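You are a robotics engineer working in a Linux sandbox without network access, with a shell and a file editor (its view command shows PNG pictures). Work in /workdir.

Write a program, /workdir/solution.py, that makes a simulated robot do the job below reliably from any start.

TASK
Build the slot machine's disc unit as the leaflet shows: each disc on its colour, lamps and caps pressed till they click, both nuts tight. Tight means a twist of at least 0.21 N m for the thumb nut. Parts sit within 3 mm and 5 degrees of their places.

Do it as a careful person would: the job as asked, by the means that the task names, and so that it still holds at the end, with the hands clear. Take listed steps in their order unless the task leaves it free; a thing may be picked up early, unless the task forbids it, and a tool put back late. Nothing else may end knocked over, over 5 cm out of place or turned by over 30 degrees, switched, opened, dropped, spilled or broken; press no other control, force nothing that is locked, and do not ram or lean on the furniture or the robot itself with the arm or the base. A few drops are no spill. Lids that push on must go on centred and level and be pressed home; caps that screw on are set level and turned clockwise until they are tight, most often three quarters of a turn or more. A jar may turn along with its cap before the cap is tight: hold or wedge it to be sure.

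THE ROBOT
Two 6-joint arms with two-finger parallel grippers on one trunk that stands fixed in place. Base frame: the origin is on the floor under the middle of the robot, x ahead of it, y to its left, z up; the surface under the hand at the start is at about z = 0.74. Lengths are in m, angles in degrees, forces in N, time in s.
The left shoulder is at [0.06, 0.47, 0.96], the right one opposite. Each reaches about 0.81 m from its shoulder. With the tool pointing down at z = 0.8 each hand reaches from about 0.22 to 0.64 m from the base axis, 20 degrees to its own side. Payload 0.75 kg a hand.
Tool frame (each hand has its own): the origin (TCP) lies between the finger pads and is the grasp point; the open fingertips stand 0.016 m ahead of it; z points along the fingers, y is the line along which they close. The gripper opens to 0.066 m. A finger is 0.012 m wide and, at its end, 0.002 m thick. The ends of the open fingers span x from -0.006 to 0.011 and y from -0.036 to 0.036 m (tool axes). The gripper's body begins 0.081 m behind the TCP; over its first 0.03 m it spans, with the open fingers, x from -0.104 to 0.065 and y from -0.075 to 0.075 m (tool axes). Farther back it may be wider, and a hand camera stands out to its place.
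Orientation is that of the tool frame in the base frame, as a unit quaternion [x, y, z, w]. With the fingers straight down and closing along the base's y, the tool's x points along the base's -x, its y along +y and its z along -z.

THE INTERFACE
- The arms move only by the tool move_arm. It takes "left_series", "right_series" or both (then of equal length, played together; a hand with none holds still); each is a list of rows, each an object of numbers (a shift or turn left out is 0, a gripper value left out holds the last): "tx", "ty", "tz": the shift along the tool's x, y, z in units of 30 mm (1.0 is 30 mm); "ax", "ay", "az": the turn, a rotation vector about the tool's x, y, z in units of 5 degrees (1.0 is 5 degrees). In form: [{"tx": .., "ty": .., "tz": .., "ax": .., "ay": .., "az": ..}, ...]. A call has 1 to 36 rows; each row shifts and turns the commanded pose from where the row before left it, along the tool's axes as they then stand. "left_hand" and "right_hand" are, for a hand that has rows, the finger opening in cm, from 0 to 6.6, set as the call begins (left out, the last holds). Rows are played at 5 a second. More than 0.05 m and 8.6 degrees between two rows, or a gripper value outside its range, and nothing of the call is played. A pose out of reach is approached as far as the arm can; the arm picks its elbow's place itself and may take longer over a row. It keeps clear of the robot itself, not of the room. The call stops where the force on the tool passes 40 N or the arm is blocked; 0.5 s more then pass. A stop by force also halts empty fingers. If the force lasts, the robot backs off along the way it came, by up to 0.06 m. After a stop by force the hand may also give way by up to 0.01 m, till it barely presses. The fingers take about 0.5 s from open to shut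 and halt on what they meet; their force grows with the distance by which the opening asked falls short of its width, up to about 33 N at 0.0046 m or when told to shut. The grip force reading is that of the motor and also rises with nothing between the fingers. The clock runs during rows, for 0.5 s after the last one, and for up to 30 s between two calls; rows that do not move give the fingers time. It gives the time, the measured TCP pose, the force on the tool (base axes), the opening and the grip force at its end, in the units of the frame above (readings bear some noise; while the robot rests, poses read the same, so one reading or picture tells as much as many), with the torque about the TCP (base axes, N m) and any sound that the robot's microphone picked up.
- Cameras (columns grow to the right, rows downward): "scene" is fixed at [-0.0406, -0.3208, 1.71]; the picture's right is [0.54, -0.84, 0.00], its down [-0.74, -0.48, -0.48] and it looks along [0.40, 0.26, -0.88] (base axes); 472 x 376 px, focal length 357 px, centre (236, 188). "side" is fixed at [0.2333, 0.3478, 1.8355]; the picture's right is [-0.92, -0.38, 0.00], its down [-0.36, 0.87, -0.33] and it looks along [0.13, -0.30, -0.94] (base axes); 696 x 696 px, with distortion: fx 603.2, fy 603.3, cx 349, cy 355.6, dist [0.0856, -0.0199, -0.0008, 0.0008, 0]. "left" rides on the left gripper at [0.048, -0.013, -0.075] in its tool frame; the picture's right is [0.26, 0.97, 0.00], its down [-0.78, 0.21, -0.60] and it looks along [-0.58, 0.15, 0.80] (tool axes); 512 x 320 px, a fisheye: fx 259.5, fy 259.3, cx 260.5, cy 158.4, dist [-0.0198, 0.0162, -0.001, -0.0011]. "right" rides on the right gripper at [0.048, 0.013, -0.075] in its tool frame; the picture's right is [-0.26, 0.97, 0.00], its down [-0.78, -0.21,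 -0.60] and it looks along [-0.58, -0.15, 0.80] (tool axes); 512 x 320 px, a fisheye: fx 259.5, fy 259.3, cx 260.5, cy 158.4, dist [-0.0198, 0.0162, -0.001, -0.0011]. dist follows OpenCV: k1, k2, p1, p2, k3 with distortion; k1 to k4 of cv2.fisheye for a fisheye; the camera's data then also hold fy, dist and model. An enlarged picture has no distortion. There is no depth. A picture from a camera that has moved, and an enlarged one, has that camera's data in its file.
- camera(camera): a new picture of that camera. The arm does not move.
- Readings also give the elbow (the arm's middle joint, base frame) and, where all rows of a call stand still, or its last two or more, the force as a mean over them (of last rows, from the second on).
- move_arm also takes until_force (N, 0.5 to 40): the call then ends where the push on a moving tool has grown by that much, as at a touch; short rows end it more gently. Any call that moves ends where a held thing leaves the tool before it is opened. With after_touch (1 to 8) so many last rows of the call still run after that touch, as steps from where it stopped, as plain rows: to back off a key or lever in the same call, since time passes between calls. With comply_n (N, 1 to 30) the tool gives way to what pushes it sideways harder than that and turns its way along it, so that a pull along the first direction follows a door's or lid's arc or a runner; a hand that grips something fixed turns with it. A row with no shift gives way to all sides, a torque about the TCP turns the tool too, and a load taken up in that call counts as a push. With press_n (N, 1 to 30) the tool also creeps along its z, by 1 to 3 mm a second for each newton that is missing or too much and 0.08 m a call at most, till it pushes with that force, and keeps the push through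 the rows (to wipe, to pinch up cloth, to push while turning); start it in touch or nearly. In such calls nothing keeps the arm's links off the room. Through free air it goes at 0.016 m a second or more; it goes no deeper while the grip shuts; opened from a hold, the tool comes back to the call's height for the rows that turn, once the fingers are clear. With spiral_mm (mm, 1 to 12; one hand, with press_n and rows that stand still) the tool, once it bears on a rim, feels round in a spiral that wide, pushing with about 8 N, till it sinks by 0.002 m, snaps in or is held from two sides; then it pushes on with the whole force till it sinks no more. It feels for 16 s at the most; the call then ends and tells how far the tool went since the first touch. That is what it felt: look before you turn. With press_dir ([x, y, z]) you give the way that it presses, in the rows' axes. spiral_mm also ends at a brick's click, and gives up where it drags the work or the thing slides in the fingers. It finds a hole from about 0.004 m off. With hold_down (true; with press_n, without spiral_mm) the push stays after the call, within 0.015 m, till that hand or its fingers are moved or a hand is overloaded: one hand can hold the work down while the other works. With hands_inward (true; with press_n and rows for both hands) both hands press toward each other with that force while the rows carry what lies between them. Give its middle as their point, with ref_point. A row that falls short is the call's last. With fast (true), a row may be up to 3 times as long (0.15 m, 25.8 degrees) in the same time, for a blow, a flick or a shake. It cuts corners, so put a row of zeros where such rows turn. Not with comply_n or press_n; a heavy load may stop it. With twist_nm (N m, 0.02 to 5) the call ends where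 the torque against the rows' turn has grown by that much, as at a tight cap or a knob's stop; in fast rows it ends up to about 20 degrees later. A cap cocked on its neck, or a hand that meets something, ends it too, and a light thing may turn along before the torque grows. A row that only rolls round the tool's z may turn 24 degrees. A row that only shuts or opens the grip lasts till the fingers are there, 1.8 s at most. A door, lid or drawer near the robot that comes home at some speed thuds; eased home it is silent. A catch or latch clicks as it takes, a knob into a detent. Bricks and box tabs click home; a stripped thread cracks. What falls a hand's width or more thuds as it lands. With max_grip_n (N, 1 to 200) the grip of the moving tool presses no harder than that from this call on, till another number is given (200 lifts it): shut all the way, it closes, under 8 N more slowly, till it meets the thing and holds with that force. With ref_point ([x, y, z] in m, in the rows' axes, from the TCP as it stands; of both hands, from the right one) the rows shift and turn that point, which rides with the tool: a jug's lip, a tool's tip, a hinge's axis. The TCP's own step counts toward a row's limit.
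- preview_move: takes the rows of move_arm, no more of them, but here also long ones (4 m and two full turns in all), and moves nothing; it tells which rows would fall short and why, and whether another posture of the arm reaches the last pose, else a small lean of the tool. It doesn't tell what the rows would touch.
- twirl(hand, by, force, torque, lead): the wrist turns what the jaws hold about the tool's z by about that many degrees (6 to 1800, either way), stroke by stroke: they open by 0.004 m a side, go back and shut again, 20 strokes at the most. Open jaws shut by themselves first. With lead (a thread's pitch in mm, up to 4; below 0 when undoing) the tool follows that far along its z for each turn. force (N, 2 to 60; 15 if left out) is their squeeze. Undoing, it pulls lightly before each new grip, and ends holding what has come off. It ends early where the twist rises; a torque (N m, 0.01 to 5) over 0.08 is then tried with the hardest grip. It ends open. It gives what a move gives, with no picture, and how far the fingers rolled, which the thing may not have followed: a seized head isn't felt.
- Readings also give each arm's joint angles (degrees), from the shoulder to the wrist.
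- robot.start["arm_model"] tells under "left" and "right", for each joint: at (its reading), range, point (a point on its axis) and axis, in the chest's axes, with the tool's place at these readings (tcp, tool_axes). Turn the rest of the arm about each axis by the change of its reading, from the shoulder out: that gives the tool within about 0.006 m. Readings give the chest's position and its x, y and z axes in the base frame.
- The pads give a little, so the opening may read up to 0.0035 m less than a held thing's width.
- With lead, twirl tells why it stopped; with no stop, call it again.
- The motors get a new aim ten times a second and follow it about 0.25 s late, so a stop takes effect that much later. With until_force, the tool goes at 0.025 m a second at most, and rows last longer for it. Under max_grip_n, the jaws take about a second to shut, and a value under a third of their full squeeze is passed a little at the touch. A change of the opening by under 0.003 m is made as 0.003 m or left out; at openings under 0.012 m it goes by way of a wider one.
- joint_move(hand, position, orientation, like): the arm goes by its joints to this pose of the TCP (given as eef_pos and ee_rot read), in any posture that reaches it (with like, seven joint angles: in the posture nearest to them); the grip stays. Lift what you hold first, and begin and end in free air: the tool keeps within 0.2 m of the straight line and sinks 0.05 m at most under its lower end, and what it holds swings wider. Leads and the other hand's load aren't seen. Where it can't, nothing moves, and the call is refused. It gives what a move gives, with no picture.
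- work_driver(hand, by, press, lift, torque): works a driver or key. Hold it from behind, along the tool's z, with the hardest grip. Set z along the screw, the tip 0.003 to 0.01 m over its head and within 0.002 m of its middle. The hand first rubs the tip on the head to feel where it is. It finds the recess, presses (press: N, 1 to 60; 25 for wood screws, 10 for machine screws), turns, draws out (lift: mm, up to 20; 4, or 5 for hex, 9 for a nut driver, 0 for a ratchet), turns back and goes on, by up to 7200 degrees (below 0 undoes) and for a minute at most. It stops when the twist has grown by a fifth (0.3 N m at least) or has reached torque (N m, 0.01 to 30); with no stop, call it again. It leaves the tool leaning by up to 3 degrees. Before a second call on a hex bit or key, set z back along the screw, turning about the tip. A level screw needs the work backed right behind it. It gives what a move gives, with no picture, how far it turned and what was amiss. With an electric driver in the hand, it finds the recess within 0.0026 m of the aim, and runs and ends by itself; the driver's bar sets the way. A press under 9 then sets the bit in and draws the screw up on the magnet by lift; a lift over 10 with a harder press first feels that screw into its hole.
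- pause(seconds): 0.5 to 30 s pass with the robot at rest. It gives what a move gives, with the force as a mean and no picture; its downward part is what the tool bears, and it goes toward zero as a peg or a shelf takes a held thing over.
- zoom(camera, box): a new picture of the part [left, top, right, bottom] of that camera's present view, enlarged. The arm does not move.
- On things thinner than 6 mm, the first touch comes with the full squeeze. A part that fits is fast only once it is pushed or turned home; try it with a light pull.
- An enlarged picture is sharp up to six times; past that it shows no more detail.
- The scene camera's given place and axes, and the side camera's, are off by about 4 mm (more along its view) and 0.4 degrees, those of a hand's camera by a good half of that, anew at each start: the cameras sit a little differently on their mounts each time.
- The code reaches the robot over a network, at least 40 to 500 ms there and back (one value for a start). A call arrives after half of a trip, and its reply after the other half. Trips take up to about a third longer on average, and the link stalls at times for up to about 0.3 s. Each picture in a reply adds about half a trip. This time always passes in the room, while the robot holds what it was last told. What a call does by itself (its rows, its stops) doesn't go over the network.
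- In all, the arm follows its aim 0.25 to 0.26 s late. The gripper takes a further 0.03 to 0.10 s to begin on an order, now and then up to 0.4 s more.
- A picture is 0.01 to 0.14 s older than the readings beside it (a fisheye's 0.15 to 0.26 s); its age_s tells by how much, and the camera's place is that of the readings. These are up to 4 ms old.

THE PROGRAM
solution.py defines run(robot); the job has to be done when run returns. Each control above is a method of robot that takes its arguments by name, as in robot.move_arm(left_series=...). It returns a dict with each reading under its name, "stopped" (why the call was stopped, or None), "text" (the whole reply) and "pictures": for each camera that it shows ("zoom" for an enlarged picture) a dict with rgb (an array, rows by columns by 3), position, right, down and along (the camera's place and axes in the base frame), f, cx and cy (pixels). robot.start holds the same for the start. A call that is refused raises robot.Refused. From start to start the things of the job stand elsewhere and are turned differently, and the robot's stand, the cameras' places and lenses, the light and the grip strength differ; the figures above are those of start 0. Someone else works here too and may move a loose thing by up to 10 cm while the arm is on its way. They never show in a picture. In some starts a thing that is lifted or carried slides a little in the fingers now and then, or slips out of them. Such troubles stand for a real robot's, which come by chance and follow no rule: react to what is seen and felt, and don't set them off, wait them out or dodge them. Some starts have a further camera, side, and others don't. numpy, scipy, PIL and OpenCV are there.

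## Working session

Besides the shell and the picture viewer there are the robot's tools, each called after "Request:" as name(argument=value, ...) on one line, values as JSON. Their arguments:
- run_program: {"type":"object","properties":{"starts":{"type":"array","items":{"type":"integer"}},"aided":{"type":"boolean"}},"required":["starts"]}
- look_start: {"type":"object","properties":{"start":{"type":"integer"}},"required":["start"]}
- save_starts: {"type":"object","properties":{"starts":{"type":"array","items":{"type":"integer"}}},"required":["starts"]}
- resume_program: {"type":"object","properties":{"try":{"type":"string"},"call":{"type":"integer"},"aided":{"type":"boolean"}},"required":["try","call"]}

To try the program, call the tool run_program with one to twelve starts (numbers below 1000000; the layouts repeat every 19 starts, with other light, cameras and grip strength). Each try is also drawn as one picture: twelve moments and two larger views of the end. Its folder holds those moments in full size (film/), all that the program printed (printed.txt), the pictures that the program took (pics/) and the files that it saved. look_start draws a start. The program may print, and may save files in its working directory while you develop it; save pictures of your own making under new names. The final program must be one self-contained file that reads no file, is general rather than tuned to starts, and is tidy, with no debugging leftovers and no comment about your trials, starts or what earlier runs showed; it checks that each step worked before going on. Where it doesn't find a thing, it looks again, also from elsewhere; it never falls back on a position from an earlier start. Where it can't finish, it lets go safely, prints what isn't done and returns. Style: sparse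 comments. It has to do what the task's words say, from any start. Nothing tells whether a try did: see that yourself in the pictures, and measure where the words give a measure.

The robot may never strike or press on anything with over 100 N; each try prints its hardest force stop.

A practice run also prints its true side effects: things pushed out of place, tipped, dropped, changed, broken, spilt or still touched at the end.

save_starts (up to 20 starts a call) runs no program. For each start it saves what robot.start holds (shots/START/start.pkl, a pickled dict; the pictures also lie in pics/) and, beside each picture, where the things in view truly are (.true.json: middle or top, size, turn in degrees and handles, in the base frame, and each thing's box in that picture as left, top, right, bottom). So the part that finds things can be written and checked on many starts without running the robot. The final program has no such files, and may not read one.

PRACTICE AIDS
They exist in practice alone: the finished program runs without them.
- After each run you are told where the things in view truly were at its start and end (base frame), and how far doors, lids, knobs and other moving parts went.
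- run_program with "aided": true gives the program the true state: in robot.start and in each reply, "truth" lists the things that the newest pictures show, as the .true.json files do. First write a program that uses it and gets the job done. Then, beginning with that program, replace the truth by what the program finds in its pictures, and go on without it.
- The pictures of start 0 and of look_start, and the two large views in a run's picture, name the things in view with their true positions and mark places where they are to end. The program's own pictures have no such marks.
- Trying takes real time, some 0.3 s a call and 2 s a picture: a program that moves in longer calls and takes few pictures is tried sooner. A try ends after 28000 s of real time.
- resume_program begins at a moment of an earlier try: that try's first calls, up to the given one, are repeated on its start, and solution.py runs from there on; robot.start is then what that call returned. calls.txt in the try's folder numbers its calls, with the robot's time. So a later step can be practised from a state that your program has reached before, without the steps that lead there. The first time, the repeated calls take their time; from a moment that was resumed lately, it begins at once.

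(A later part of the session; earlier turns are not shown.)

```bash
cd /workdir && ls && wc -l src/*.py
```

```text
build.sh
log.txt
pics
runs
shots
solution.py
src
start0
tools
  113 src/1_geom.py
  320 src/2_vision.py
  203 src/3_world.py
  266 src/4_arm.py
  196 src/5_find.py
  122 src/6_plan.py
  630 src/7_job.py
  112 src/dev.py
   93 src/fit0.py
   37 src/kin0.py
   32 src/vis0.py
 2124 total
```

```bash
cd /workdir && cat src/1_geom.py src/2_vision.py
```

```text
"""Builds the slot machine's disc unit: lamps, discs, hub caps, spacers, window bar, thumb nuts.

Outlines of the parts are fitted to the pictures. One Kalman filter takes these fits and
estimates the places of the parts together with the errors of the arms and cameras.
"""
from contextlib import suppress
from functools import cached_property
from itertools import chain, permutations, product
from types import SimpleNamespace

import cv2
import numpy as np
from numpy.linalg import inv, norm
from scipy.ndimage import maximum_filter1d
from scipy.spatial import ConvexHull
from scipy.spatial.transform import Rotation

MM, DEG = 1e-3, np.pi / 180
UP = np.array([0., 0., 1.])


class Failed(Exception):
    pass


# ---------------------------------------------------------------- geometry

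def ry(a):
    c, s = np.cos(a), np.sin(a)
    return np.array([[c, 0, s], [0, 1, 0], [-s, 0, c]])


def rz(a):
    c, s = np.cos(a), np.sin(a)
    return np.array([[c, -s, 0], [s, c, 0], [0, 0, 1]])


def pose(R=None, p=(0, 0, 0)):
    T = np.eye(4)
    T[:3, 3] = p
    if R is not None:
        T[:3, :3] = R
    return T


def turn(v):
    return cv2.Rodrigues(np.array(v, float))[0]


def rotvec(R):
    return Rotation.from_matrix(R).as_rotvec()


def move(x):
    return pose(turn(x[3:6]), x[:3])


def twist(T):
    return np.r_[T[:3, 3], rotvec(T[:3, :3])]


def apply(T, points):
    return np.asarray(points) @ T[:3, :3].T + T[:3, 3]


def raised(T, by):
    return pose(p=UP * by) @ T


def blend(A, B, share):
    return A @ move(twist(inv(A) @ B) * share)


def unit(v):
    return v / (norm(v, axis=-1, keepdims=True) + 1e-12)


def wrap(a):
    return (a + np.pi) % (2 * np.pi) - np.pi


def heading(v):
    return np.arctan2(v[1], v[0])


def lean(T):
    return np.arccos(np.clip(T[2, 2], -1, 1))


def swing(a, b):
    """The least rotation that takes direction a to direction b."""
    axis = np.cross(a, b)
    return turn(unit(axis) * np.arctan2(norm(axis), a @ b))


def adjoint(T):
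    R = T[:3, :3]
    return np.block([[R, np.cross(T[:3, 3], R.T).T], [np.zeros((3, 3)), R]])


def ring(radius, z, n=24):
    a = np.linspace(0, 2 * np.pi, n, endpoint=False)
    return np.c_[radius * np.cos(a), radius * np.sin(a), z + 0 * a]


def sigmas(mm, deg):
    return np.r_[np.ones(3) * mm * MM, np.ones(3) * deg * DEG]


def spread(mm, deg):
    return np.diag(sigmas(mm, deg) ** 2)


# ---------------------------------------------------------------- shapes (mm)

class Shape:
    """Edges and solids of a thing. An edge's tone is +1 where it is brighter outside."""

    def __init__(self):
        self.curves, self.rods, self.boxes, self.profile = [], [], [], []

    @staticmethod
    def _segment(a, b, tone=0):
        a, b = np.array(a, float), np.array(b, float)
        n = int(np.clip(norm(b - a), 8, 90))
        t = (np.arange(n)[:, None] + .5) / n
        return (a + t * (b - a)) * MM, np.tile(unit(b - a), (n, 1)), tone

    def line(self, a, b, tone=0):
        self.curves.append(self._segment(a, b, tone))
        return self

    def circle(self, x, y, z, r, tone=0):
        a = np.linspace(0, 2 * np.pi, int(np.clip(r * 8, 12, 160)), endpoint=False)
        c, s = np.cos(a), np.sin(a)
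        self.curves.append((np.c_[x + r * c, y + r * s, z + 0 * a] * MM, np.c_[-s, c, 0 * a], tone))
        return self

    def rect(self, x, y, z, a, b):
        corners = [(x - a, y - b, z), (x + a, y - b, z), (x + a, y + b, z), (x - a, y + b, z)]
        for i in range(4):
            self.line(corners[i - 1], corners[i])
        return self

    def rod(self, x, y, r, z0, z1, outlined=True):
        self.rods.append((x, y, r, z0, z1, outlined))
        return self

    def peg(self, x, y, z0, top, chamfer):
        self.rod(x, y, 3.97, z0, top - chamfer).circle(x, y, top - chamfer, 3.97)
        return self.circle(x, y, top, 3.97 - chamfer)

    def turned(self, *profile):
        """A convex body round the z axis, by r, z and whether that corner shows other than in silhouette."""
        self.profile = profile
        return self

    def box(self, low, high):
        self.boxes.append((np.array(low), np.array(high)))
        return self

    def edges(self, eye):
        curves = list(self.curves)
        for x, y, r, z0, z1, outlined in self.rods:
            d = eye[:2] / MM - (x, y)
            if outlined and norm(d) > 1.3 * r:
                for sign in (1, -1):
                    a = heading(d) + sign * np.arccos(r / norm(d))
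                    p = (x + r * np.cos(a), y + r * np.sin(a))
                    curves.append(self._segment((*p, z0), (*p, z1)))
        out, below = ring(1, 0, 90), None
        for (r0, z0, crisp), (r1, z1, _) in zip(self.profile, self.profile[1:]):
            facing = (out @ eye / MM - r0) * (z1 - z0) > (r1 - r0) * (eye[2] / MM - z0)
            curves += [self._segment(r0 * v + z0 * UP, r1 * v + z1 * UP) for v in out[facing != np.roll(facing, 1)]]
            if r0:
                seen = out[facing | below if crisp else facing != below]
                curves.append(((r0 * seen + z0 * UP) * MM, seen @ rz(np.pi / 2).T, 0))
            below = facing
        points, tangents, tones = zip(*curves)
        group = np.repeat(np.arange(len(curves)), [len(p) for p in points])
        return np.vstack(points), np.vstack(tangents), np.array(tones)[group], group

    def hides(self, eye, points, grow=-.08):
        P = points / MM
        D = eye / MM - P
        D[np.abs(D) < 1e-9] = 1e-9
        hidden = np.zeros(len(P), bool)
        a = (D[:, :2] ** 2).sum(1)
        for x, y, r, z0, z1, _ in self.rods:
            o = P[:, :2] - (x, y)
            b = (o * D[:, :2]).sum(1)
            h = b * b - a * ((o * o).sum(1) - (r + grow) ** 2)
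            root = np.sqrt(np.maximum(h, 0))
            t0, t1 = np.sort([(z0 - grow - P[:, 2]) / D[:, 2], (z1 + grow - P[:, 2]) / D[:, 2]], 0)
            hidden |= (np.maximum((-b - root) / a, t0).clip(0) < np.minimum((root - b) / a, t1).clip(max=1))
        for low, high in self.boxes:
            t0, t1 = np.sort([(low - grow - P) / D, (high + grow - P) / D], 0)
            hidden |= t0.max(1).clip(0) < t1.min(1).clip(max=1)
        return hidden

    def distance(self, points, floor=-np.inf):
        """How near the points come to the solids, or to the room under them."""
        P = points / MM
        gaps = [(norm(P[:, :2] - (x, y), axis=1) - r, np.abs(P[:, 2] - P[:, 2].clip(floor, top)))
                for x, y, r, _, top, _ in self.rods]
        gaps += [(norm((P - P.clip(low, high))[:, :2], axis=1), P[:, 2] - high[2]) for low, high in self.boxes]
        return norm(np.maximum(gaps, 0), axis=1).min() * MM


TABLE_Z, TRAY_Z, REST_Z, PLATE_Z = .74, .744, .754, .772
AXLE_X, AXLE_Y, PIN_Y, STUD_X = (-110, 0, 110), 2.65, -31.35, 185
AXLE_TOP, PIN_TOP, STUD_TOP, STUD_SHOULDER, COLLAR_TOP, PAD_TOP = 50.3, 9.8, 46.6, 35, 10.55, 1.2


def chassis_shape():
    shape = Shape().rect(0, 0, 0, 199.6, 64.9).box((-199, -64, -8), (199, 64, -1))
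    for x in AXLE_X:
        shape.circle(x, AXLE_Y, .74, 14.54).circle(x, AXLE_Y, COLLAR_TOP, 7.93)
        shape.rod(x, AXLE_Y, 7.93, 0, COLLAR_TOP).peg(x, AXLE_Y, COLLAR_TOP, AXLE_TOP, 1.2)
        shape.rect(x, PIN_Y, PAD_TOP, 15.15, 10.11).peg(x, PIN_Y, PAD_TOP, PIN_TOP, 1.2)
        for dx, dy in product((-15.51, 15.51), repeat=2):
            shape.circle(x + dx, AXLE_Y + dy, .8, 2.96)
    for x in (-STUD_X, STUD_X):
        shape.peg(x, PIN_Y, 0, STUD_TOP, 1)
    return shape


def disc_shape():
    shape = Shape().circle(0, 0, 14.7, 47.28, 1).circle(0, 0, 14.7, 48.2, -1).circle(0, 0, 14.7, 50)
    shape.rod(0, 0, 50, 10, 14.7, False).rod(0, 0, 12.02, 14.7, 30).circle(0, 0, 14.7, 12.02)
    return shape.circle(0, 0, 30, 12.02).circle(0, 0, 30, 4.28)


def bar_shape():
    shape = Shape().rect(0, 0, 6, 200, 17.97).rect(0, 0, 0, 200, 17.97)
    for x, r in ((-STUD_X, 4.77), (-110, 12.4), (0, 12.4), (110, 12.4), (STUD_X, 4.77)):
        shape.circle(x, 0, 6, r)
    return shape.box((-200, -17.97, 0), (200, 17.97, 6))


def domed_shape(*dome):
    (r, wall, _), top = dome[0], dome[-1][1]
    return Shape().rod(0, 0, r, 0, wall, False).turned((0, 0, 0), (4.3, 0, 1), (r, 0, 1), *dome, (0, top, 0))


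def tube_shape(r, wall, top_r, top):
    shape = Shape().circle(0, 0, 0, r).rod(0, 0, r, 0, wall).circle(0, 0, top, top_r)
    return shape.circle(0, 0, 0, 4.37).circle(0, 0, top, 4.37)


def nut_shape():
    shape = tube_shape(7.76, 5, 13.1, 14.6).circle(0, 0, 5, 13.1)
    return shape.rod(0, 0, 13.1, 5, 14.6, False).rod(0, 0, 13.9, 6.6, 13)


def finger_shape(opening):
    shape = Shape()
    for sign in (1, -1):
        def at(x, y, z):
            return x, sign * (opening / MM / 2 + y), z
        shape.line(at(12.25, 11.6, -4), at(8.25, 2.8, 16), sign)
        shape.line(at(8.25, -.1, 16), at(-1.35, -.1, 16), sign)
        shape.line(at(-1.35, -.1, 16), at(-8.6, 1.9, -4), sign)
    return shape


FINGER_SOLIDS = [ConvexHull(np.array(corners) * MM).equations for corners in (
    [(8.3, 0, 16), (-1.4, 0, 16), (8.3, 2.8, 16), (-1.4, 2.8, 16), (12.3, 11.6, -4),
     (24.4, 13, -40), (29, 5.5, -42), (-22, 5.7, -42), (-17, 13, -40)],
    [(27, 5, -41), (32, 4.5, -49), (32, 23, -47), (26, 29, -59), (30, 5, -70), (25, 35, -75),
     (-22, 5.7, -42), (-30, 7, -70), (-20, 30, -60)])]


class Kind:
    """rim: height of its widest outline; hold: of the grip; size: the length that tells its distance."""

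    def __init__(self, name, shape, count=0, ground=TRAY_Z, **mm):
        self.name, self.shape, self.count, self.ground = name, shape, count, ground
        vars(self).update({key: value * MM for key, value in mm.items()})

    def middle(self, T):
        return apply(T, UP * self.height / 2)

    def foot(self, T):
        """The point under its middle that is as low as it reaches."""
        return self.middle(T) - UP * (self.height * abs(T[2, 2]) + self.width * np.sin(lean(T))) / 2


CHASSIS = Kind('chassis', chassis_shape(), 1, PLATE_Z, radius=210, height=50, rim=0, size=60)
BAR = Kind('bar', bar_shape(), 1, REST_Z, radius=200, height=6, rim=6, size=15, width=36, hold=3)
DISC = Kind('disc', disc_shape(), 3, TABLE_Z, radius=50, height=30, rim=14.7, size=30, width=24, hold=23.5)
LAMP = Kind('lamp', domed_shape((7.5, 14, 0), (6, 16.8, 1), (3, 18, 0)), 3,
            radius=7.5, height=18, rim=14, size=7, width=15, hold=11)
CAP = Kind('cap', domed_shape((8.47, 14.1, 1), (4.9, 16.1, 0)), 3,
           radius=8.5, height=16, rim=14, size=7, width=17, hold=9.5)
SPACER = Kind('spacer', tube_shape(8.98, 28.05, 8.98, 28.05), 2, radius=9, height=28, rim=28, size=9, width=18, hold=19)
NUT = Kind('nut', nut_shape(), 2, radius=13.5, height=15, rim=14.6, size=10, width=28, hold=9)
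REST = Kind('rest', Shape().box((-151, -10, -14), (151, 10, -6)).box((-151, -35, -14), (-139, 35, -1))
            .box((139, -35, -14), (151, 35, -1)), radius=155)
STAND_X = .18
STAND = Shape().box((-500, -600, 790), (STAND_X / MM, 600, 833))
for base_y in (-470, 470):
    STAND.rod(60, base_y, 100, 833, 850).rod(60, base_y, 70, 850, 1000)


# ---------------------------------------------------------------- pictures

class View:
    def __init__(self, camera, picture):
        self.camera, self.rgb = camera, picture['rgb']
        self.f = np.array([picture['f'], picture.get('fy', picture['f'])])
        self.centre = np.array([picture['cx'], picture['cy']]) - .5
        self.model, self.dist = picture.get('model'), picture.get('dist')
        axes = np.column_stack([picture['right'], picture['down'], picture['along']])
        self.read = pose(turn(rotvec(axes)), picture['position'])
        self.image = cv2.GaussianBlur(self.rgb.astype(np.float32), (0, 0), .7)
        self.size = np.array(self.rgb.shape[1::-1])

    @cached_property
    def grain(self):
        return grain(self.image)

    def pose(self):
        return self.camera.eye(self.read)

    def project(self, P):
        if self.model == 'fisheye':
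            r = np.hypot(P[..., 0], P[..., 1]) + 1e-12
            t = np.arctan2(r, P[..., 2])
            xy = P[..., :2] * (t * np.polyval([*self.dist[::-1], 1], t * t) / r)[..., None]
        else:
            xy = P[..., :2] / np.maximum(P[..., 2:], 1e-3)
            if self.dist is not None:
                q = (xy ** 2).sum(-1, keepdims=True).clip(max=1.5)
                xy = xy * (1 + q * (self.dist[0] + q * self.dist[1]))
        return xy * self.f + self.centre

    def pixels(self, points):
        return self.project(apply(inv(self.pose()), points))

    def inside(self, uv, margin=3):
        return ((uv > margin) & (uv < self.size - 1 - margin)).all(-1)

    def sample(self, uv, how=cv2.INTER_LINEAR):
        uv = uv.astype(np.float32)
        return cv2.remap(self.image, uv[..., 0], uv[..., 1], how, borderMode=cv2.BORDER_REPLICATE)


def visible_edges(view, shape, M, blocked):
    eye = inv(M)[:3, 3]
    P, D, tone, group = shape.edges(eye)
    seen = apply(M, P)
    uv = view.project(seen)
    i = np.flatnonzero((seen[:, 2] > .01) & view.inside(uv))
    i = i[np.unique(np.c_[group[i], uv[i] // 4] @ (1e6, 1e3, 1), return_index=True)[1]]
    i = i[~shape.hides(eye, P[i])]
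    if blocked and len(i):
        i = i[~blocked(seen[i])]
    along = unit(view.project(apply(M, P[i] + D[i] * 1e-4)) - uv[i])
    return P[i], uv[i], np.c_[-along[:, 1], along[:, 0]], tone[i], group[i]


def nearest_edges(view, uv, normal, tone, reach):
    """Offset along each normal to the most likely edge, and how clear that edge is."""
    t = np.arange(-reach - 1, reach + 1.01, .5)
    across = uv[:, None] + t[:, None] * normal[:, None]
    along = np.c_[-normal[:, 1], normal[:, 0]][:, None]
    profile = sum(view.sample(across + k * along, cv2.INTER_CUBIC) for k in (-1.5, 0, 1.5)) / 3
    change = profile[:, 2:] - profile[:, :-2]
    grey = change.mean(2)
    slope = np.sqrt(grey ** 2 + 2 * change.var(2))
    mid = slope[:, 1:-1]
    strength = mid / (1 + .012 * profile[:, 2:-2].mean(2))
    peak = (mid > slope[:, :-2]) & (mid >= slope[:, 2:]) & (strength > 1)
    peak &= grey[:, 1:-1] * tone[:, None] >= 0
    score = peak * np.sqrt(np.abs(strength)) * np.exp(-1.5 * (t[2:-2] / reach) ** 2)
    k, row = score.argmax(1), np.arange(len(uv))
    a, b, c = slope[row, k], slope[row, k + 1], slope[row, k + 2]
    offset = t[k + 2] + .25 * np.clip((a - c) / np.minimum(a - 2 * b + c, -1e-6), -1, 1)
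    return offset, (score[row, k] > 0) * np.minimum(strength[row, k] / 4, 1)


def grain(image):
    """The direction of the edge at each pixel, as cosine and sine of twice its normal's angle."""
    smooth = cv2.GaussianBlur(image, (0, 0), 1.2)
    gx, gy = (cv2.Sobel(smooth, cv2.CV_32F, *d, scale=1 / 8) for d in ((1, 0), (0, 1)))
    xx, xy, yy = (gx * gx).mean(2), (gx * gy).mean(2), (gy * gy).mean(2)
    total = xx + yy + (1.5 + .015 * smooth.mean(2)) ** 2
    return (xx - yy) / total, 2 * xy / total


def best_shift(view, uv, normal, reach):
    """The shift in the picture that lays the outline best onto edges of its own direction."""
    A, B = (np.pad(g, reach) for g in view.grain)
    n, total = 2 * reach + 1, 0
    for (u, v), (x, y) in zip(np.rint(uv).astype(int), normal.tolist()):
        total = total + A[v:v + n, u:u + n] * (x * x - y * y) + B[v:v + n, u:u + n] * (2 * x * y)
    far = np.linspace(-1, 1, n) ** 2
    v, u = np.unravel_index((total * (1 - .1 * (far[:, None] + far))).argmax(), (n, n))
    return np.array([u, v]) - reach


def fit_outline(view, shape, M0, cov, blocked=None, search=0, start=np.zeros(6)):
    """Fits the pose M0 @ move(x) of a shape in the camera; x has the prior covariance cov."""
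    x, prior = start, inv(cov)
    for step, reach in enumerate((12, 8, 6, 4, 3, 2.5) if search else (6, 4, 3, 2.5)):
        P, uv, normal, tone, group = visible_edges(view, shape, M0 @ move(x), blocked)
        if len(P) < 12:
            return SimpleNamespace(score=0, count=0, total=len(P))
        if search and not step:
            uv = uv + best_shift(view, uv, normal, int(search))
        miss, clear = nearest_edges(view, uv, normal, tone, reach)
        goal = uv + miss[:, None] * normal
        soft = reach / 3.5
        trust = clear / (1 + np.bincount(group, clear)[group] / 15) * min(1, (.7 / soft) ** 2) / .4 ** 2
        for _ in range(4):
            at = view.project(apply(M0 @ move(x), P))
            J = np.column_stack([((view.project(apply(M0 @ move(x + e * 1e-6), P)) - at) * normal).sum(1)
                                 for e in np.eye(6)]) / 1e-6
            weight = trust / (1 + (miss / soft) ** 2) ** 2
            info = J.T @ (J * weight[:, None]) + prior
            miss = ((goal - at) * normal).sum(1)
            dx = np.linalg.solve(info, J.T @ (weight * miss) - prior @ x)
            x, miss = x + dx, miss - J @ dx
    good = (clear > .35) & (np.abs(miss) < 1)
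    return SimpleNamespace(x=x, M=M0 @ move(x), cov=inv(info), score=good.mean(), count=good.sum(),
                           total=len(P), surprise=np.sqrt(x @ prior @ x), uv=at, good=good)


def sound(fit, score=.6, count=25):
    return fit.score >= score and fit.count >= count * (.6 if fit.score > .85 else 1) and fit.surprise < 7
```

```bash
cd /workdir && cat src/3_world.py src/4_arm.py
```

```text
# ---------------------------------------------------------------- what is where

class World:
    """The robot's latest readings and a Kalman filter over arms, cameras and things."""

    def __init__(self, robot):
        self.robot, self.reading = robot, robot.start
        self.x, self.P = np.zeros(0), np.zeros((0, 0))
        self.things, self.clicks = [], 0

    def do(self, control, **arguments):
        reply = getattr(self.robot, control)(**arguments)
        self.clicks += any(word in str(reply.get('heard')) for word in ('snap', 'click'))
        if 'left_eef_pos' in reply:
            self.reading = reply
        return reply

    def all(self, kind):
        return [thing for thing in self.things if thing.kind is kind]

    def slots(self, sigma):
        first = len(self.x)
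        self.x = np.r_[self.x, np.zeros(len(sigma))]
        self.P = np.pad(self.P, (0, len(sigma)))
        self.P[first:, first:] = np.diag(np.square(sigma))
        return list(range(first, len(self.x)))

    def loosen(self, slots, sigma):
        self.P[slots, slots] += np.square(sigma)

    def sensitivity(self, function, slots):
        """The pose that function gives, and how it changes with the filter's state."""
        T = function()
        H, back = np.zeros((6, len(self.x))), inv(T)
        for i in set(slots):
            self.x[i] += 1e-6
            D = back @ function()
            self.x[i] -= 1e-6
            H[:, i] = D[(0, 1, 2, 2, 0, 1), (3, 3, 3, 1, 2, 0)] / 1e-6
        return T, H

    def near(self, point, but):
        return [thing for thing in self.things
                if thing is not but and norm((thing.place() - point)[:2]) < thing.kind.radius + .15]

    def room(self, points, but=None):
        gaps = [thing.distance(points) for thing in self.near(points.mean(0), but)]
        return min(gaps + [STAND.distance(points) - .003])

    def blocker(self, view, but=None):
        eye = view.pose()
        others = [(t.kind.shape, inv(t.pose()) @ eye) for t in self.things if t is not but]

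        def blocked(points):
            hidden = view.camera.hides(points)
            for shape, T in others:
                hidden |= shape.hides(T[:3, 3], apply(T, points), .25)
            return hidden
        return blocked

    def match(self, view, thing, doubt=None, blocked=True):
        """Fits a thing to a picture; doubt is how far it may have moved unseen."""
        M0, H = self.sensitivity(lambda: inv(view.pose()) @ thing.pose(), view.camera.slots + thing.chain())
        A = adjoint(inv(M0))
        slop = A @ spread(*view.camera.slop) @ A.T * (1 if view.dist is None else 30)
        P = visible_edges(view, thing.kind.shape, M0, None)[0]
        if len(P) < 12:
            return SimpleNamespace(score=0, count=0, total=0)
        sight = P.mean(0) - inv(M0)[:3, 3]
        slop[:3, :3] += np.outer(sight, sight) * (.2 * norm(sight) / view.f[0] / thing.kind.size) ** 2
        doubt = np.zeros(6) if doubt is None else doubt
        unseen = H[:, thing.slots] * doubt
        S = H @ self.P @ H.T + slop + unseen @ unseen.T
        at = view.project(apply(M0, P))
        J = np.stack([view.project(apply(M0 @ move(e * 1e-6), P)) - at for e in np.eye(6)], -1) / 1e-6
        root = np.linalg.cholesky(S)
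        shift = norm(J.mean(0) @ root, 2)
        # A shift is found by search; other large changes of the outline get starts of their own.
        _, size, ways = np.linalg.svd((J - J.mean(0)).reshape(-1, 6) @ root / np.sqrt(len(P)), False)
        starts = [np.zeros(6)] + [sign * root @ way for way in ways[size > 3][:3] for sign in (1.2, -1.2)]
        search = min(3.5 * shift, 110) if shift > 2 else 0
        hidden = self.blocker(view, thing) if blocked else None
        best = None
        for start in starts:
            fit = fit_outline(view, thing.kind.shape, M0, S, hidden, search, start)
            if best is None or fit.score * fit.count > best.score * best.count:
                best = fit
            if best.score > .85 and best.count > 40:
                break
        vars(best).update(view=view, thing=thing, M0=M0, H=H, S=S, slop=slop, doubt=doubt)
        return best

    def accept(self, fit):
        self.loosen(fit.thing.slots, fit.doubt)
        gain = self.P @ fit.H.T @ inv(fit.S)
        wanted = fit.x - fit.slop @ np.linalg.solve(fit.S, fit.x)
        self.x += gain @ fit.x
        for _ in range(2):
            self.x += gain @ (wanted - twist(inv(fit.view.pose() @ fit.M0) @ fit.thing.pose()))
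        self.P -= gain @ (fit.S - fit.cov) @ gain.T
        self.P = (self.P + self.P.T) / 2
        for thing in self.things + [fit.thing]:
            thing.fold()

    def see(self, view, thing, *doubts, score=.6, count=25, blocked=True):
        """Whether the thing is found, with one doubt after another; None if too little of it is in view."""
        for doubt in doubts or [None]:
            fit = self.match(view, thing, doubt, blocked)
            if sound(fit, score, count):
                self.accept(fit)
                return True
            if fit.total < count or sound(fit, score, 0):
                return None
        return False


class Thing:
    """A rigid thing that stands in the room, or rides on a parent: a hand or the chassis."""

    def __init__(self, world, kind, parent=None, colour=None):
        self.world, self.kind, self.T, self.parent, self.colour = world, kind, pose(), parent, colour
        self.slots = world.slots(sigmas(.05, .02))

    def __str__(self):
        return f'{self.colour} {self.kind.name}' if self.colour else self.kind.name

    def local(self):
        return self.T @ move(self.world.x[self.slots])

    def pose(self):
        return self.parent.pose() @ self.local() if self.parent else self.local()

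    def place(self):
        return self.pose()[:3, 3]

    def upright(self):
        return lean(self.pose()) < 8 * DEG

    def across(self, tool):
        """How wide it is for the fingers of a tool in that pose."""
        return self.kind.height if abs(self.pose()[:3, 2] @ tool[:3, 1]) > .7 else self.kind.width

    def distance(self, points):
        return self.kind.shape.distance(apply(inv(self.pose()), points), -np.inf if self.upright() else 0)

    def hides(self, eye, points):
        back = inv(self.pose())
        return self.kind.shape.hides(apply(back, eye), apply(back, points), 1)

    def chain(self):
        return self.slots + (self.parent.chain() if self.parent else [])

    def fold(self):
        self.T = self.local()
        self.world.x[self.slots] = 0

    def reset(self, T, sigma, parent=None):
        world = self.world
        self.T, self.parent = T, parent
        world.x[self.slots] = world.P[self.slots] = world.P[:, self.slots] = 0
        world.loosen(self.slots, sigma)

    def attach(self, parent, sigma):
        world = self.world
        T, H = world.sensitivity(lambda: inv(parent.pose()) @ self.pose() if parent else self.pose(),
                                 self.chain() + (parent.chain() if parent else []))
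        F = np.eye(len(world.x))
        F[self.slots] = H
        world.P = F @ world.P @ F.T
        self.T, self.parent = T, parent
        world.x[self.slots] = 0
        world.loosen(self.slots, sigma)


class Camera:
    slop = .3, .03

    def __init__(self, world, name, sigma=sigmas((4, 4, 8), .4)):
        self.world, self.name = world, name
        self.slots = world.slots(sigma)
        self.lens = View(self, world.robot.start['pictures'][name])

    def eye(self, read=None):
        return self.lens.read @ move(self.world.x[self.slots])

    def hides(self, points):
        return np.zeros(len(points), bool)

    def picture(self):
        return View(self, self.world.do('camera', camera=self.name)['pictures'][self.name])

    def zoom(self, middle, side):
        side = int(min(side, *self.lens.size))
        left, top = np.clip(np.asarray(middle) - side / 2, 0, self.lens.size - side).astype(int).tolist()
        reply = self.world.do('zoom', camera=self.name, box=[left, top, left + side, top + side])
        return View(self, reply['pictures']['zoom'])

    def look_at(self, point, radius):
        p = apply(inv(self.eye()), point)
        side = 2 * self.lens.f[0] * np.arctan(radius / norm(p))
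        return self.zoom(self.lens.project(p), max(side, self.lens.size.max() / 6))


# ---------------------------------------------------------------- arms

UPPER, CROOK, FORE, HAND = np.hypot(.3, .06), np.arctan2(.06, .3), .3, .2
PAD, AXIS_PAD, TIP_PAD = np.array([[3.5, 0, 11.5], [.5, 0, 11.5], [3.5, 0, 13.5]]) * MM
CLEAR_Z, WIDE = .89, .066
LOWEST, HIGHEST = np.array([[-170, -100, 8, -150, 12, -166], [170, 68, 172, 150, 120, 166]]) * DEG
MIRROR = np.array([-1, 1, 1, -1, 1, -1])
WAY = np.array([1, 1, 1, 1, -1, 1])
RUN_UP = np.array([1.1, 2.2, 1.8, .8, .3, 1]) * DEG * WAY
GIVE_PER_NM = np.array([.55, .235, .225, .6, .42, 0]) * DEG
FINGER_POINTS = np.vstack([np.linspace(a, b, 5) for line in (
    [(8.3, 2.8, 16), (12.3, 11.6, -4), (24.4, 13, -40), (32, 23, -47), (26, 29, -59), (25, 35, -75)],
    [(3.5, 2.8, 16), (3.5, 11.6, -4), (3.5, 13, -40), (3, 29, -59)],
    [(-1.4, 2.8, 16), (-6, 11.6, -4), (-17, 13, -40), (-20, 29, -59), (-20, 35, -75)],
    [(8.3, 0, 16), (18, 2.5, -12), (32, 4.5, -49)],
    [(-1.4, 0, 16), (-12, 2.5, -12), (-22, 5.7, -42), (-30, 7, -70)]) for a, b in zip(line, line[1:])]) * MM
BODY_POINTS = np.array([*product((-104, -82, -60, -20, 20), range(-75, 76, 15), [-81]),
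                        *product([-104], range(-75, 76, 15), [-100, -120]),
                        *product([66], range(-36, 37, 9), [-62, -80])]) * MM


def hand_points(opening):
    finger = FINGER_POINTS + (0, opening / 2, 0)
    return np.vstack([finger, finger * (1, -1, 1), BODY_POINTS])


def forward(q):
    """Tool pose, from the shoulder, for six joint angles."""
    R = rz(q[0]) @ ry(q[1])
    elbow = R @ (.06, 0, .3)
    R = R @ ry(q[2])
    wrist = elbow + R[:, 2] * FORE
    R = R @ rz(q[3]) @ ry(q[4]) @ rz(q[5])
    return pose(R, wrist + R[:, 2] * HAND)


def inverse(T):
    wrist = T[:3, 3] - T[:3, 2] * HAND
    bend = np.arccos(np.clip((wrist @ wrist - UPPER ** 2 - FORE ** 2) / (2 * UPPER * FORE), -1, .999))
    q0 = heading(wrist)
    q1 = (np.arctan2(norm(wrist[:2]), wrist[2]) - CROOK
          - np.arctan2(FORE * np.sin(bend), UPPER + FORE * np.cos(bend)))
    M = (rz(q0) @ ry(q1 + bend + CROOK)).T @ T[:3, :3]
    return np.array([q0, q1, bend + CROOK, heading(M[:, 2]), lean(M), np.arctan2(M[2, 1], -M[2, 0])])


def tool_at(point, yaw, tilt=0., pad=PAD):
    """Tool pose with the pads at point; by tilt the fingers point from straight down toward yaw."""
    R = rz(yaw) @ ry(np.pi - tilt)
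    return pose(R, point - R @ pad)


def about(point, R):
    return pose(R, point - R @ point)


def rows_between(A, B, n=None):
    x = twist(inv(A) @ B)
    n = n or int(max(norm(x[:3]) / .04, norm(x[3:]) / (8 * DEG))) + 1
    return [dict(zip(('tx', 'ty', 'tz', 'ax', 'ay', 'az'),
                     np.r_[turn(-x[3:] * i / n) @ x[:3] / n / .03, x[3:] / n / (5 * DEG)].tolist()))
            for i in range(n)]


def play(aims, rest=1, **options):
    """Sends each arm through its list of joint commands, all arms in step."""
    world = next(iter(aims)).world
    rows = {arm: [] for arm in aims}
    for step in zip(*aims.values()):
        n = max(len(rows_between(forward(arm.aim), forward(q))) for arm, q in zip(aims, step))
        for arm, q in zip(aims, step):
            rows[arm] += rows_between(forward(arm.aim), forward(q), n)
            arm.aim = q
    for first in range(0, max(map(len, rows.values())) + rest, 36):
        series = {arm.name + '_series': (rows[arm] + [{}] * rest)[first:first + 36] for arm in aims}
        reply = world.do('move_arm', **series, **options)
        if reply['stopped'] or 'out of reach' in reply['text']:
            for arm in aims:
                arm.aim = arm.joints()
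                arm.relax()
            return False
    return True


def glide(aims, n):
    """A short move that ends softly."""
    if len(aims) == 1:
        return all(arm.jump(q) for arm, q in aims.items())
    shares = (1 - np.cos(np.linspace(0, np.pi, n + 1)[1:])) / 2
    return play({arm: [arm.aim + (q - arm.aim) * s for s in shares] for arm, q in aims.items()}, 0)


def approach(goals, rise, tolerance, tries=5):
    """Comes down on goals {arm: (pose, point of the tool)} till each point is near enough.

    The joints stick, and jump when nudged. So each try takes a run-up, always from the same side.
    """
    for i in range(tries):
        over = {arm: arm.lead(arm.solve(raised(T, rise)), WAY) for arm, (T, _) in goals.items()}
        glide({arm: q - RUN_UP for arm, q in over.items()}, 3)
        glide(over, 4)
        free = {arm: arm['force'] for arm in goals}
        glide({arm: arm.lead(arm.solve(T), WAY) for arm, (T, _) in goals.items()}, 5)
        for arm, (T, _) in goals.items():
            if (arm.pose() - T)[2, 3] > .003 and norm(arm['force'] - free[arm]) > 6:
                raise Failed(f'something is in the way of the {arm.name} hand')
            arm.trail += np.clip(arm.solve(T) - arm.joints(), -.6 * DEG, .6 * DEG) / (1.4 + .6 * i)
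        if all(arm.miss(*goal) < tolerance * (1 + .15 * i) for arm, goal in goals.items()):
            return True
    return False


def sink(depths):
    return glide({arm: arm.aim + arm.solve(raised(arm.pose(), -depth)) - arm.joints()
                  for arm, depth in depths.items()}, 4)


class Arm(Camera):
    """An arm with its hand camera. Poses are true ones unless they are called commands."""
    slop = .15, .05

    def __init__(self, world, name):
        super().__init__(world, name, np.r_[sigmas(2.5, .25), np.array([1, .6, .6, 3, 2, 3]) * DEG,
                                            sigmas((2.5, 2.5, 4), .25)])
        self.sign = 1 if name == 'left' else -1
        self.shoulder = np.array([.06, .47 * self.sign, .96])
        side = self.sign
        self.seat = pose(turn(rotvec([[.256 * side, -.7756, -.577], [.9667, .2054 * side, .1527 * side],
                                      [0, -.5968, .8023]])), (.0473, -.0126 * side, -.0752))
        self.home = tool_at(np.array([.33, .42 * side, 1]), -.2 * side)
        self.other = self.load = self.parsed = None
        self.aim, self.trail, self.tilt = self.joints(), np.zeros(6), 0
        self.fingers = Thing(world, Kind('fingers', None, size=30), self)

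    def __getitem__(self, key):
        return np.array(self.world.reading[f'{self.name}_{key}'])

    def chain(self):
        return self.slots

    def joints(self):
        if self.parsed is not self.world.reading:
            self.parsed = self.world.reading
            self.q = inverse(pose(Rotation.from_quat(self['ee_rot']).as_matrix(), self['eef_pos'] - self.shoulder))
        return self.q

    def base(self):
        return pose(p=self.shoulder) @ move(self.world.x[self.slots[:6]])

    def pose(self, q=None):
        return self.base() @ forward((self.joints() if q is None else q) + self.world.x[self.slots[6:12]])

    def solve(self, T):
        return inverse(inv(self.base()) @ T) - self.world.x[self.slots[6:12]]

    def mount(self):
        return self.seat @ move(self.world.x[self.slots[12:]])

    def eye(self, read=None):
        q = None if read is None else inverse(pose(p=-self.shoulder) @ read @ inv(self.seat))
        return self.pose(q) @ self.mount()

    def hides(self, points):
        hidden = np.zeros(len(points), bool)
        for sign, faces in product((1, -1), FINGER_SOLIDS):
            T = pose(np.diag([1, sign, 1]), (0, -self['grip_width'] / 2, 0)) @ self.mount()
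            here = apply(T, points) @ faces[:, :3].T + faces[:, 3] - .6 * MM
            there = faces[:, :3] @ T[:3, 3] + faces[:, 3] - .6 * MM
            t = here / (here - there + 1e-15)
            hidden |= np.where(here > there, t, 0).max(1).clip(0) < np.where(here > there, 1, t).min(1).clip(max=1)
        return hidden

    def stretch(self, T):
        return norm(apply(T, (0, 0, -HAND)) - self.base()[:3, 3])

    def bearing(self, point):
        return heading(point - self.shoulder)

    def miss(self, T, point):
        return norm((apply(T, point) - apply(self.pose(), point)) * (1, 1, .4))

    def lead(self, q, way):
        """The command under which the joints, turning that way, get to q."""
        reach = norm(forward(q)[:2, 3])
        sag = np.array([0, -2.4 * reach, -.45, 0, 0, 0])
        friction = np.array([.27, .3 + .95 * reach, .45, .1, .1, .18])
        return q + (sag + friction * way) * DEG + self.trail

    def jump(self, q, or_rows=True):
        T = forward(q)
        like = np.insert(q * (MIRROR if self.sign > 0 else 1) / DEG, 2, 0)
        try:
            reply = self.world.do('joint_move', hand=self.name, position=(T[:3, 3] + self.shoulder).tolist(),
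                                  orientation=Rotation.from_matrix(T[:3, :3]).as_quat().tolist(), like=like.tolist())
        except self.world.robot.Refused:
            return or_rows and play({self: [q]})
        self.aim = self.joints() if reply['stopped'] else q
        return not reply['stopped']

    def relax(self):
        self.jump(self.lead(self.joints(), 0), or_rows=False)

    def pushing(self, force):
        """What a command needs in addition, for the tool to push straight down."""
        q = self.joints()
        lever = np.array([apply(self.pose(q + e * 1e-6) - self.pose(q), PAD)[2] for e in np.eye(6)]) / 1e-6
        return -GIVE_PER_NM * lever * force

    def bear(self, force):
        return self.jump(self.lead(self.joints(), WAY) + self.pushing(force))

    def path(self, poses):
        qs = np.array([self.joints()] + [self.solve(T) for T in poses])
        ways = np.clip(np.diff(qs, axis=0) / (.3 * DEG), -1, 1)
        return [self.lead(qs[0], ways[0])] + [self.lead(q, way) for q, way in zip(qs[1:], ways)]

    def go(self, *poses, opening=None):
        options = {} if opening is None else {self.name + '_hand': min(opening * 100, 6.6)}
        return play({self: self.path(poses)}, **options)

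    def in_reach(self, T, stretch=.59):
        inward = unit((self.shoulder - T[:3, 3]) * (1, 1, 0))
        return pose(p=inward * max(0, self.stretch(T) - stretch)) @ T

    def clear_height(self, T):
        """How high the tool passes over a spot; a load is carried no higher than it need be."""
        if not self.load:
            return CLEAR_Z
        points = apply(T, np.vstack([hand_points(self.load.kind.width),
                                     apply(self.load.local(), ring(self.load.kind.radius, 0))])) - UP * T[2, 3]
        return next((z for z in np.arange(.8, CLEAR_Z, .01) if self.world.room(points + UP * z, self.load) > .018),
                    CLEAR_Z)

    def lift(self, by):
        return self.go(raised(self.pose(), by / 3), self.in_reach(raised(self.pose(), by), .6))

    def travel(self, T, opening=None):
        """Up, over everything on the way, and down to T."""
        here, way = self.pose(), []
        if norm((here - T)[:2, 3]) > .015 or norm(twist(inv(here) @ T)[3:]) > .2:
            qa, qb = self.solve(here), self.solve(T)
            n = int(max(norm((here - T)[:3, 3]) / .03, np.abs(qa - qb).max() / (7 * DEG))) + 1
            way = [self.pose(q) for q in np.linspace(qa, qb, n + 1)]
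            heights = maximum_filter1d([self.clear_height(W) for W in way], 3)
            way = [self.in_reach(raised(W, max(0, z - W[2, 3]))) for W, z in zip(way, heights)]
        if not self.go(*way, T, opening=opening):
            raise Failed(f'the {self.load} has slipped' if self.load and not self.holds()
                         else f'the {self.name} arm was stopped on its way')

    def retire(self):
        if norm((self.pose() - self.home)[:3, 3]) > .1:
            self.travel(self.home)

    def holds(self):
        return abs(self['grip_width'] + .0015 - self.load.across(self.pose())) < .0035

    def twist(self):
        return self['moment'] @ -self.pose()[:3, 2]

    def grip(self, opening, force=200, rest=4):
        return play({self: []}, rest, max_grip_n=force, **{self.name + '_hand': min(opening * 100, 6.6)})

    def glance(self, side=260):
        return self.zoom((self.lens.centre[0], 0), side)
```

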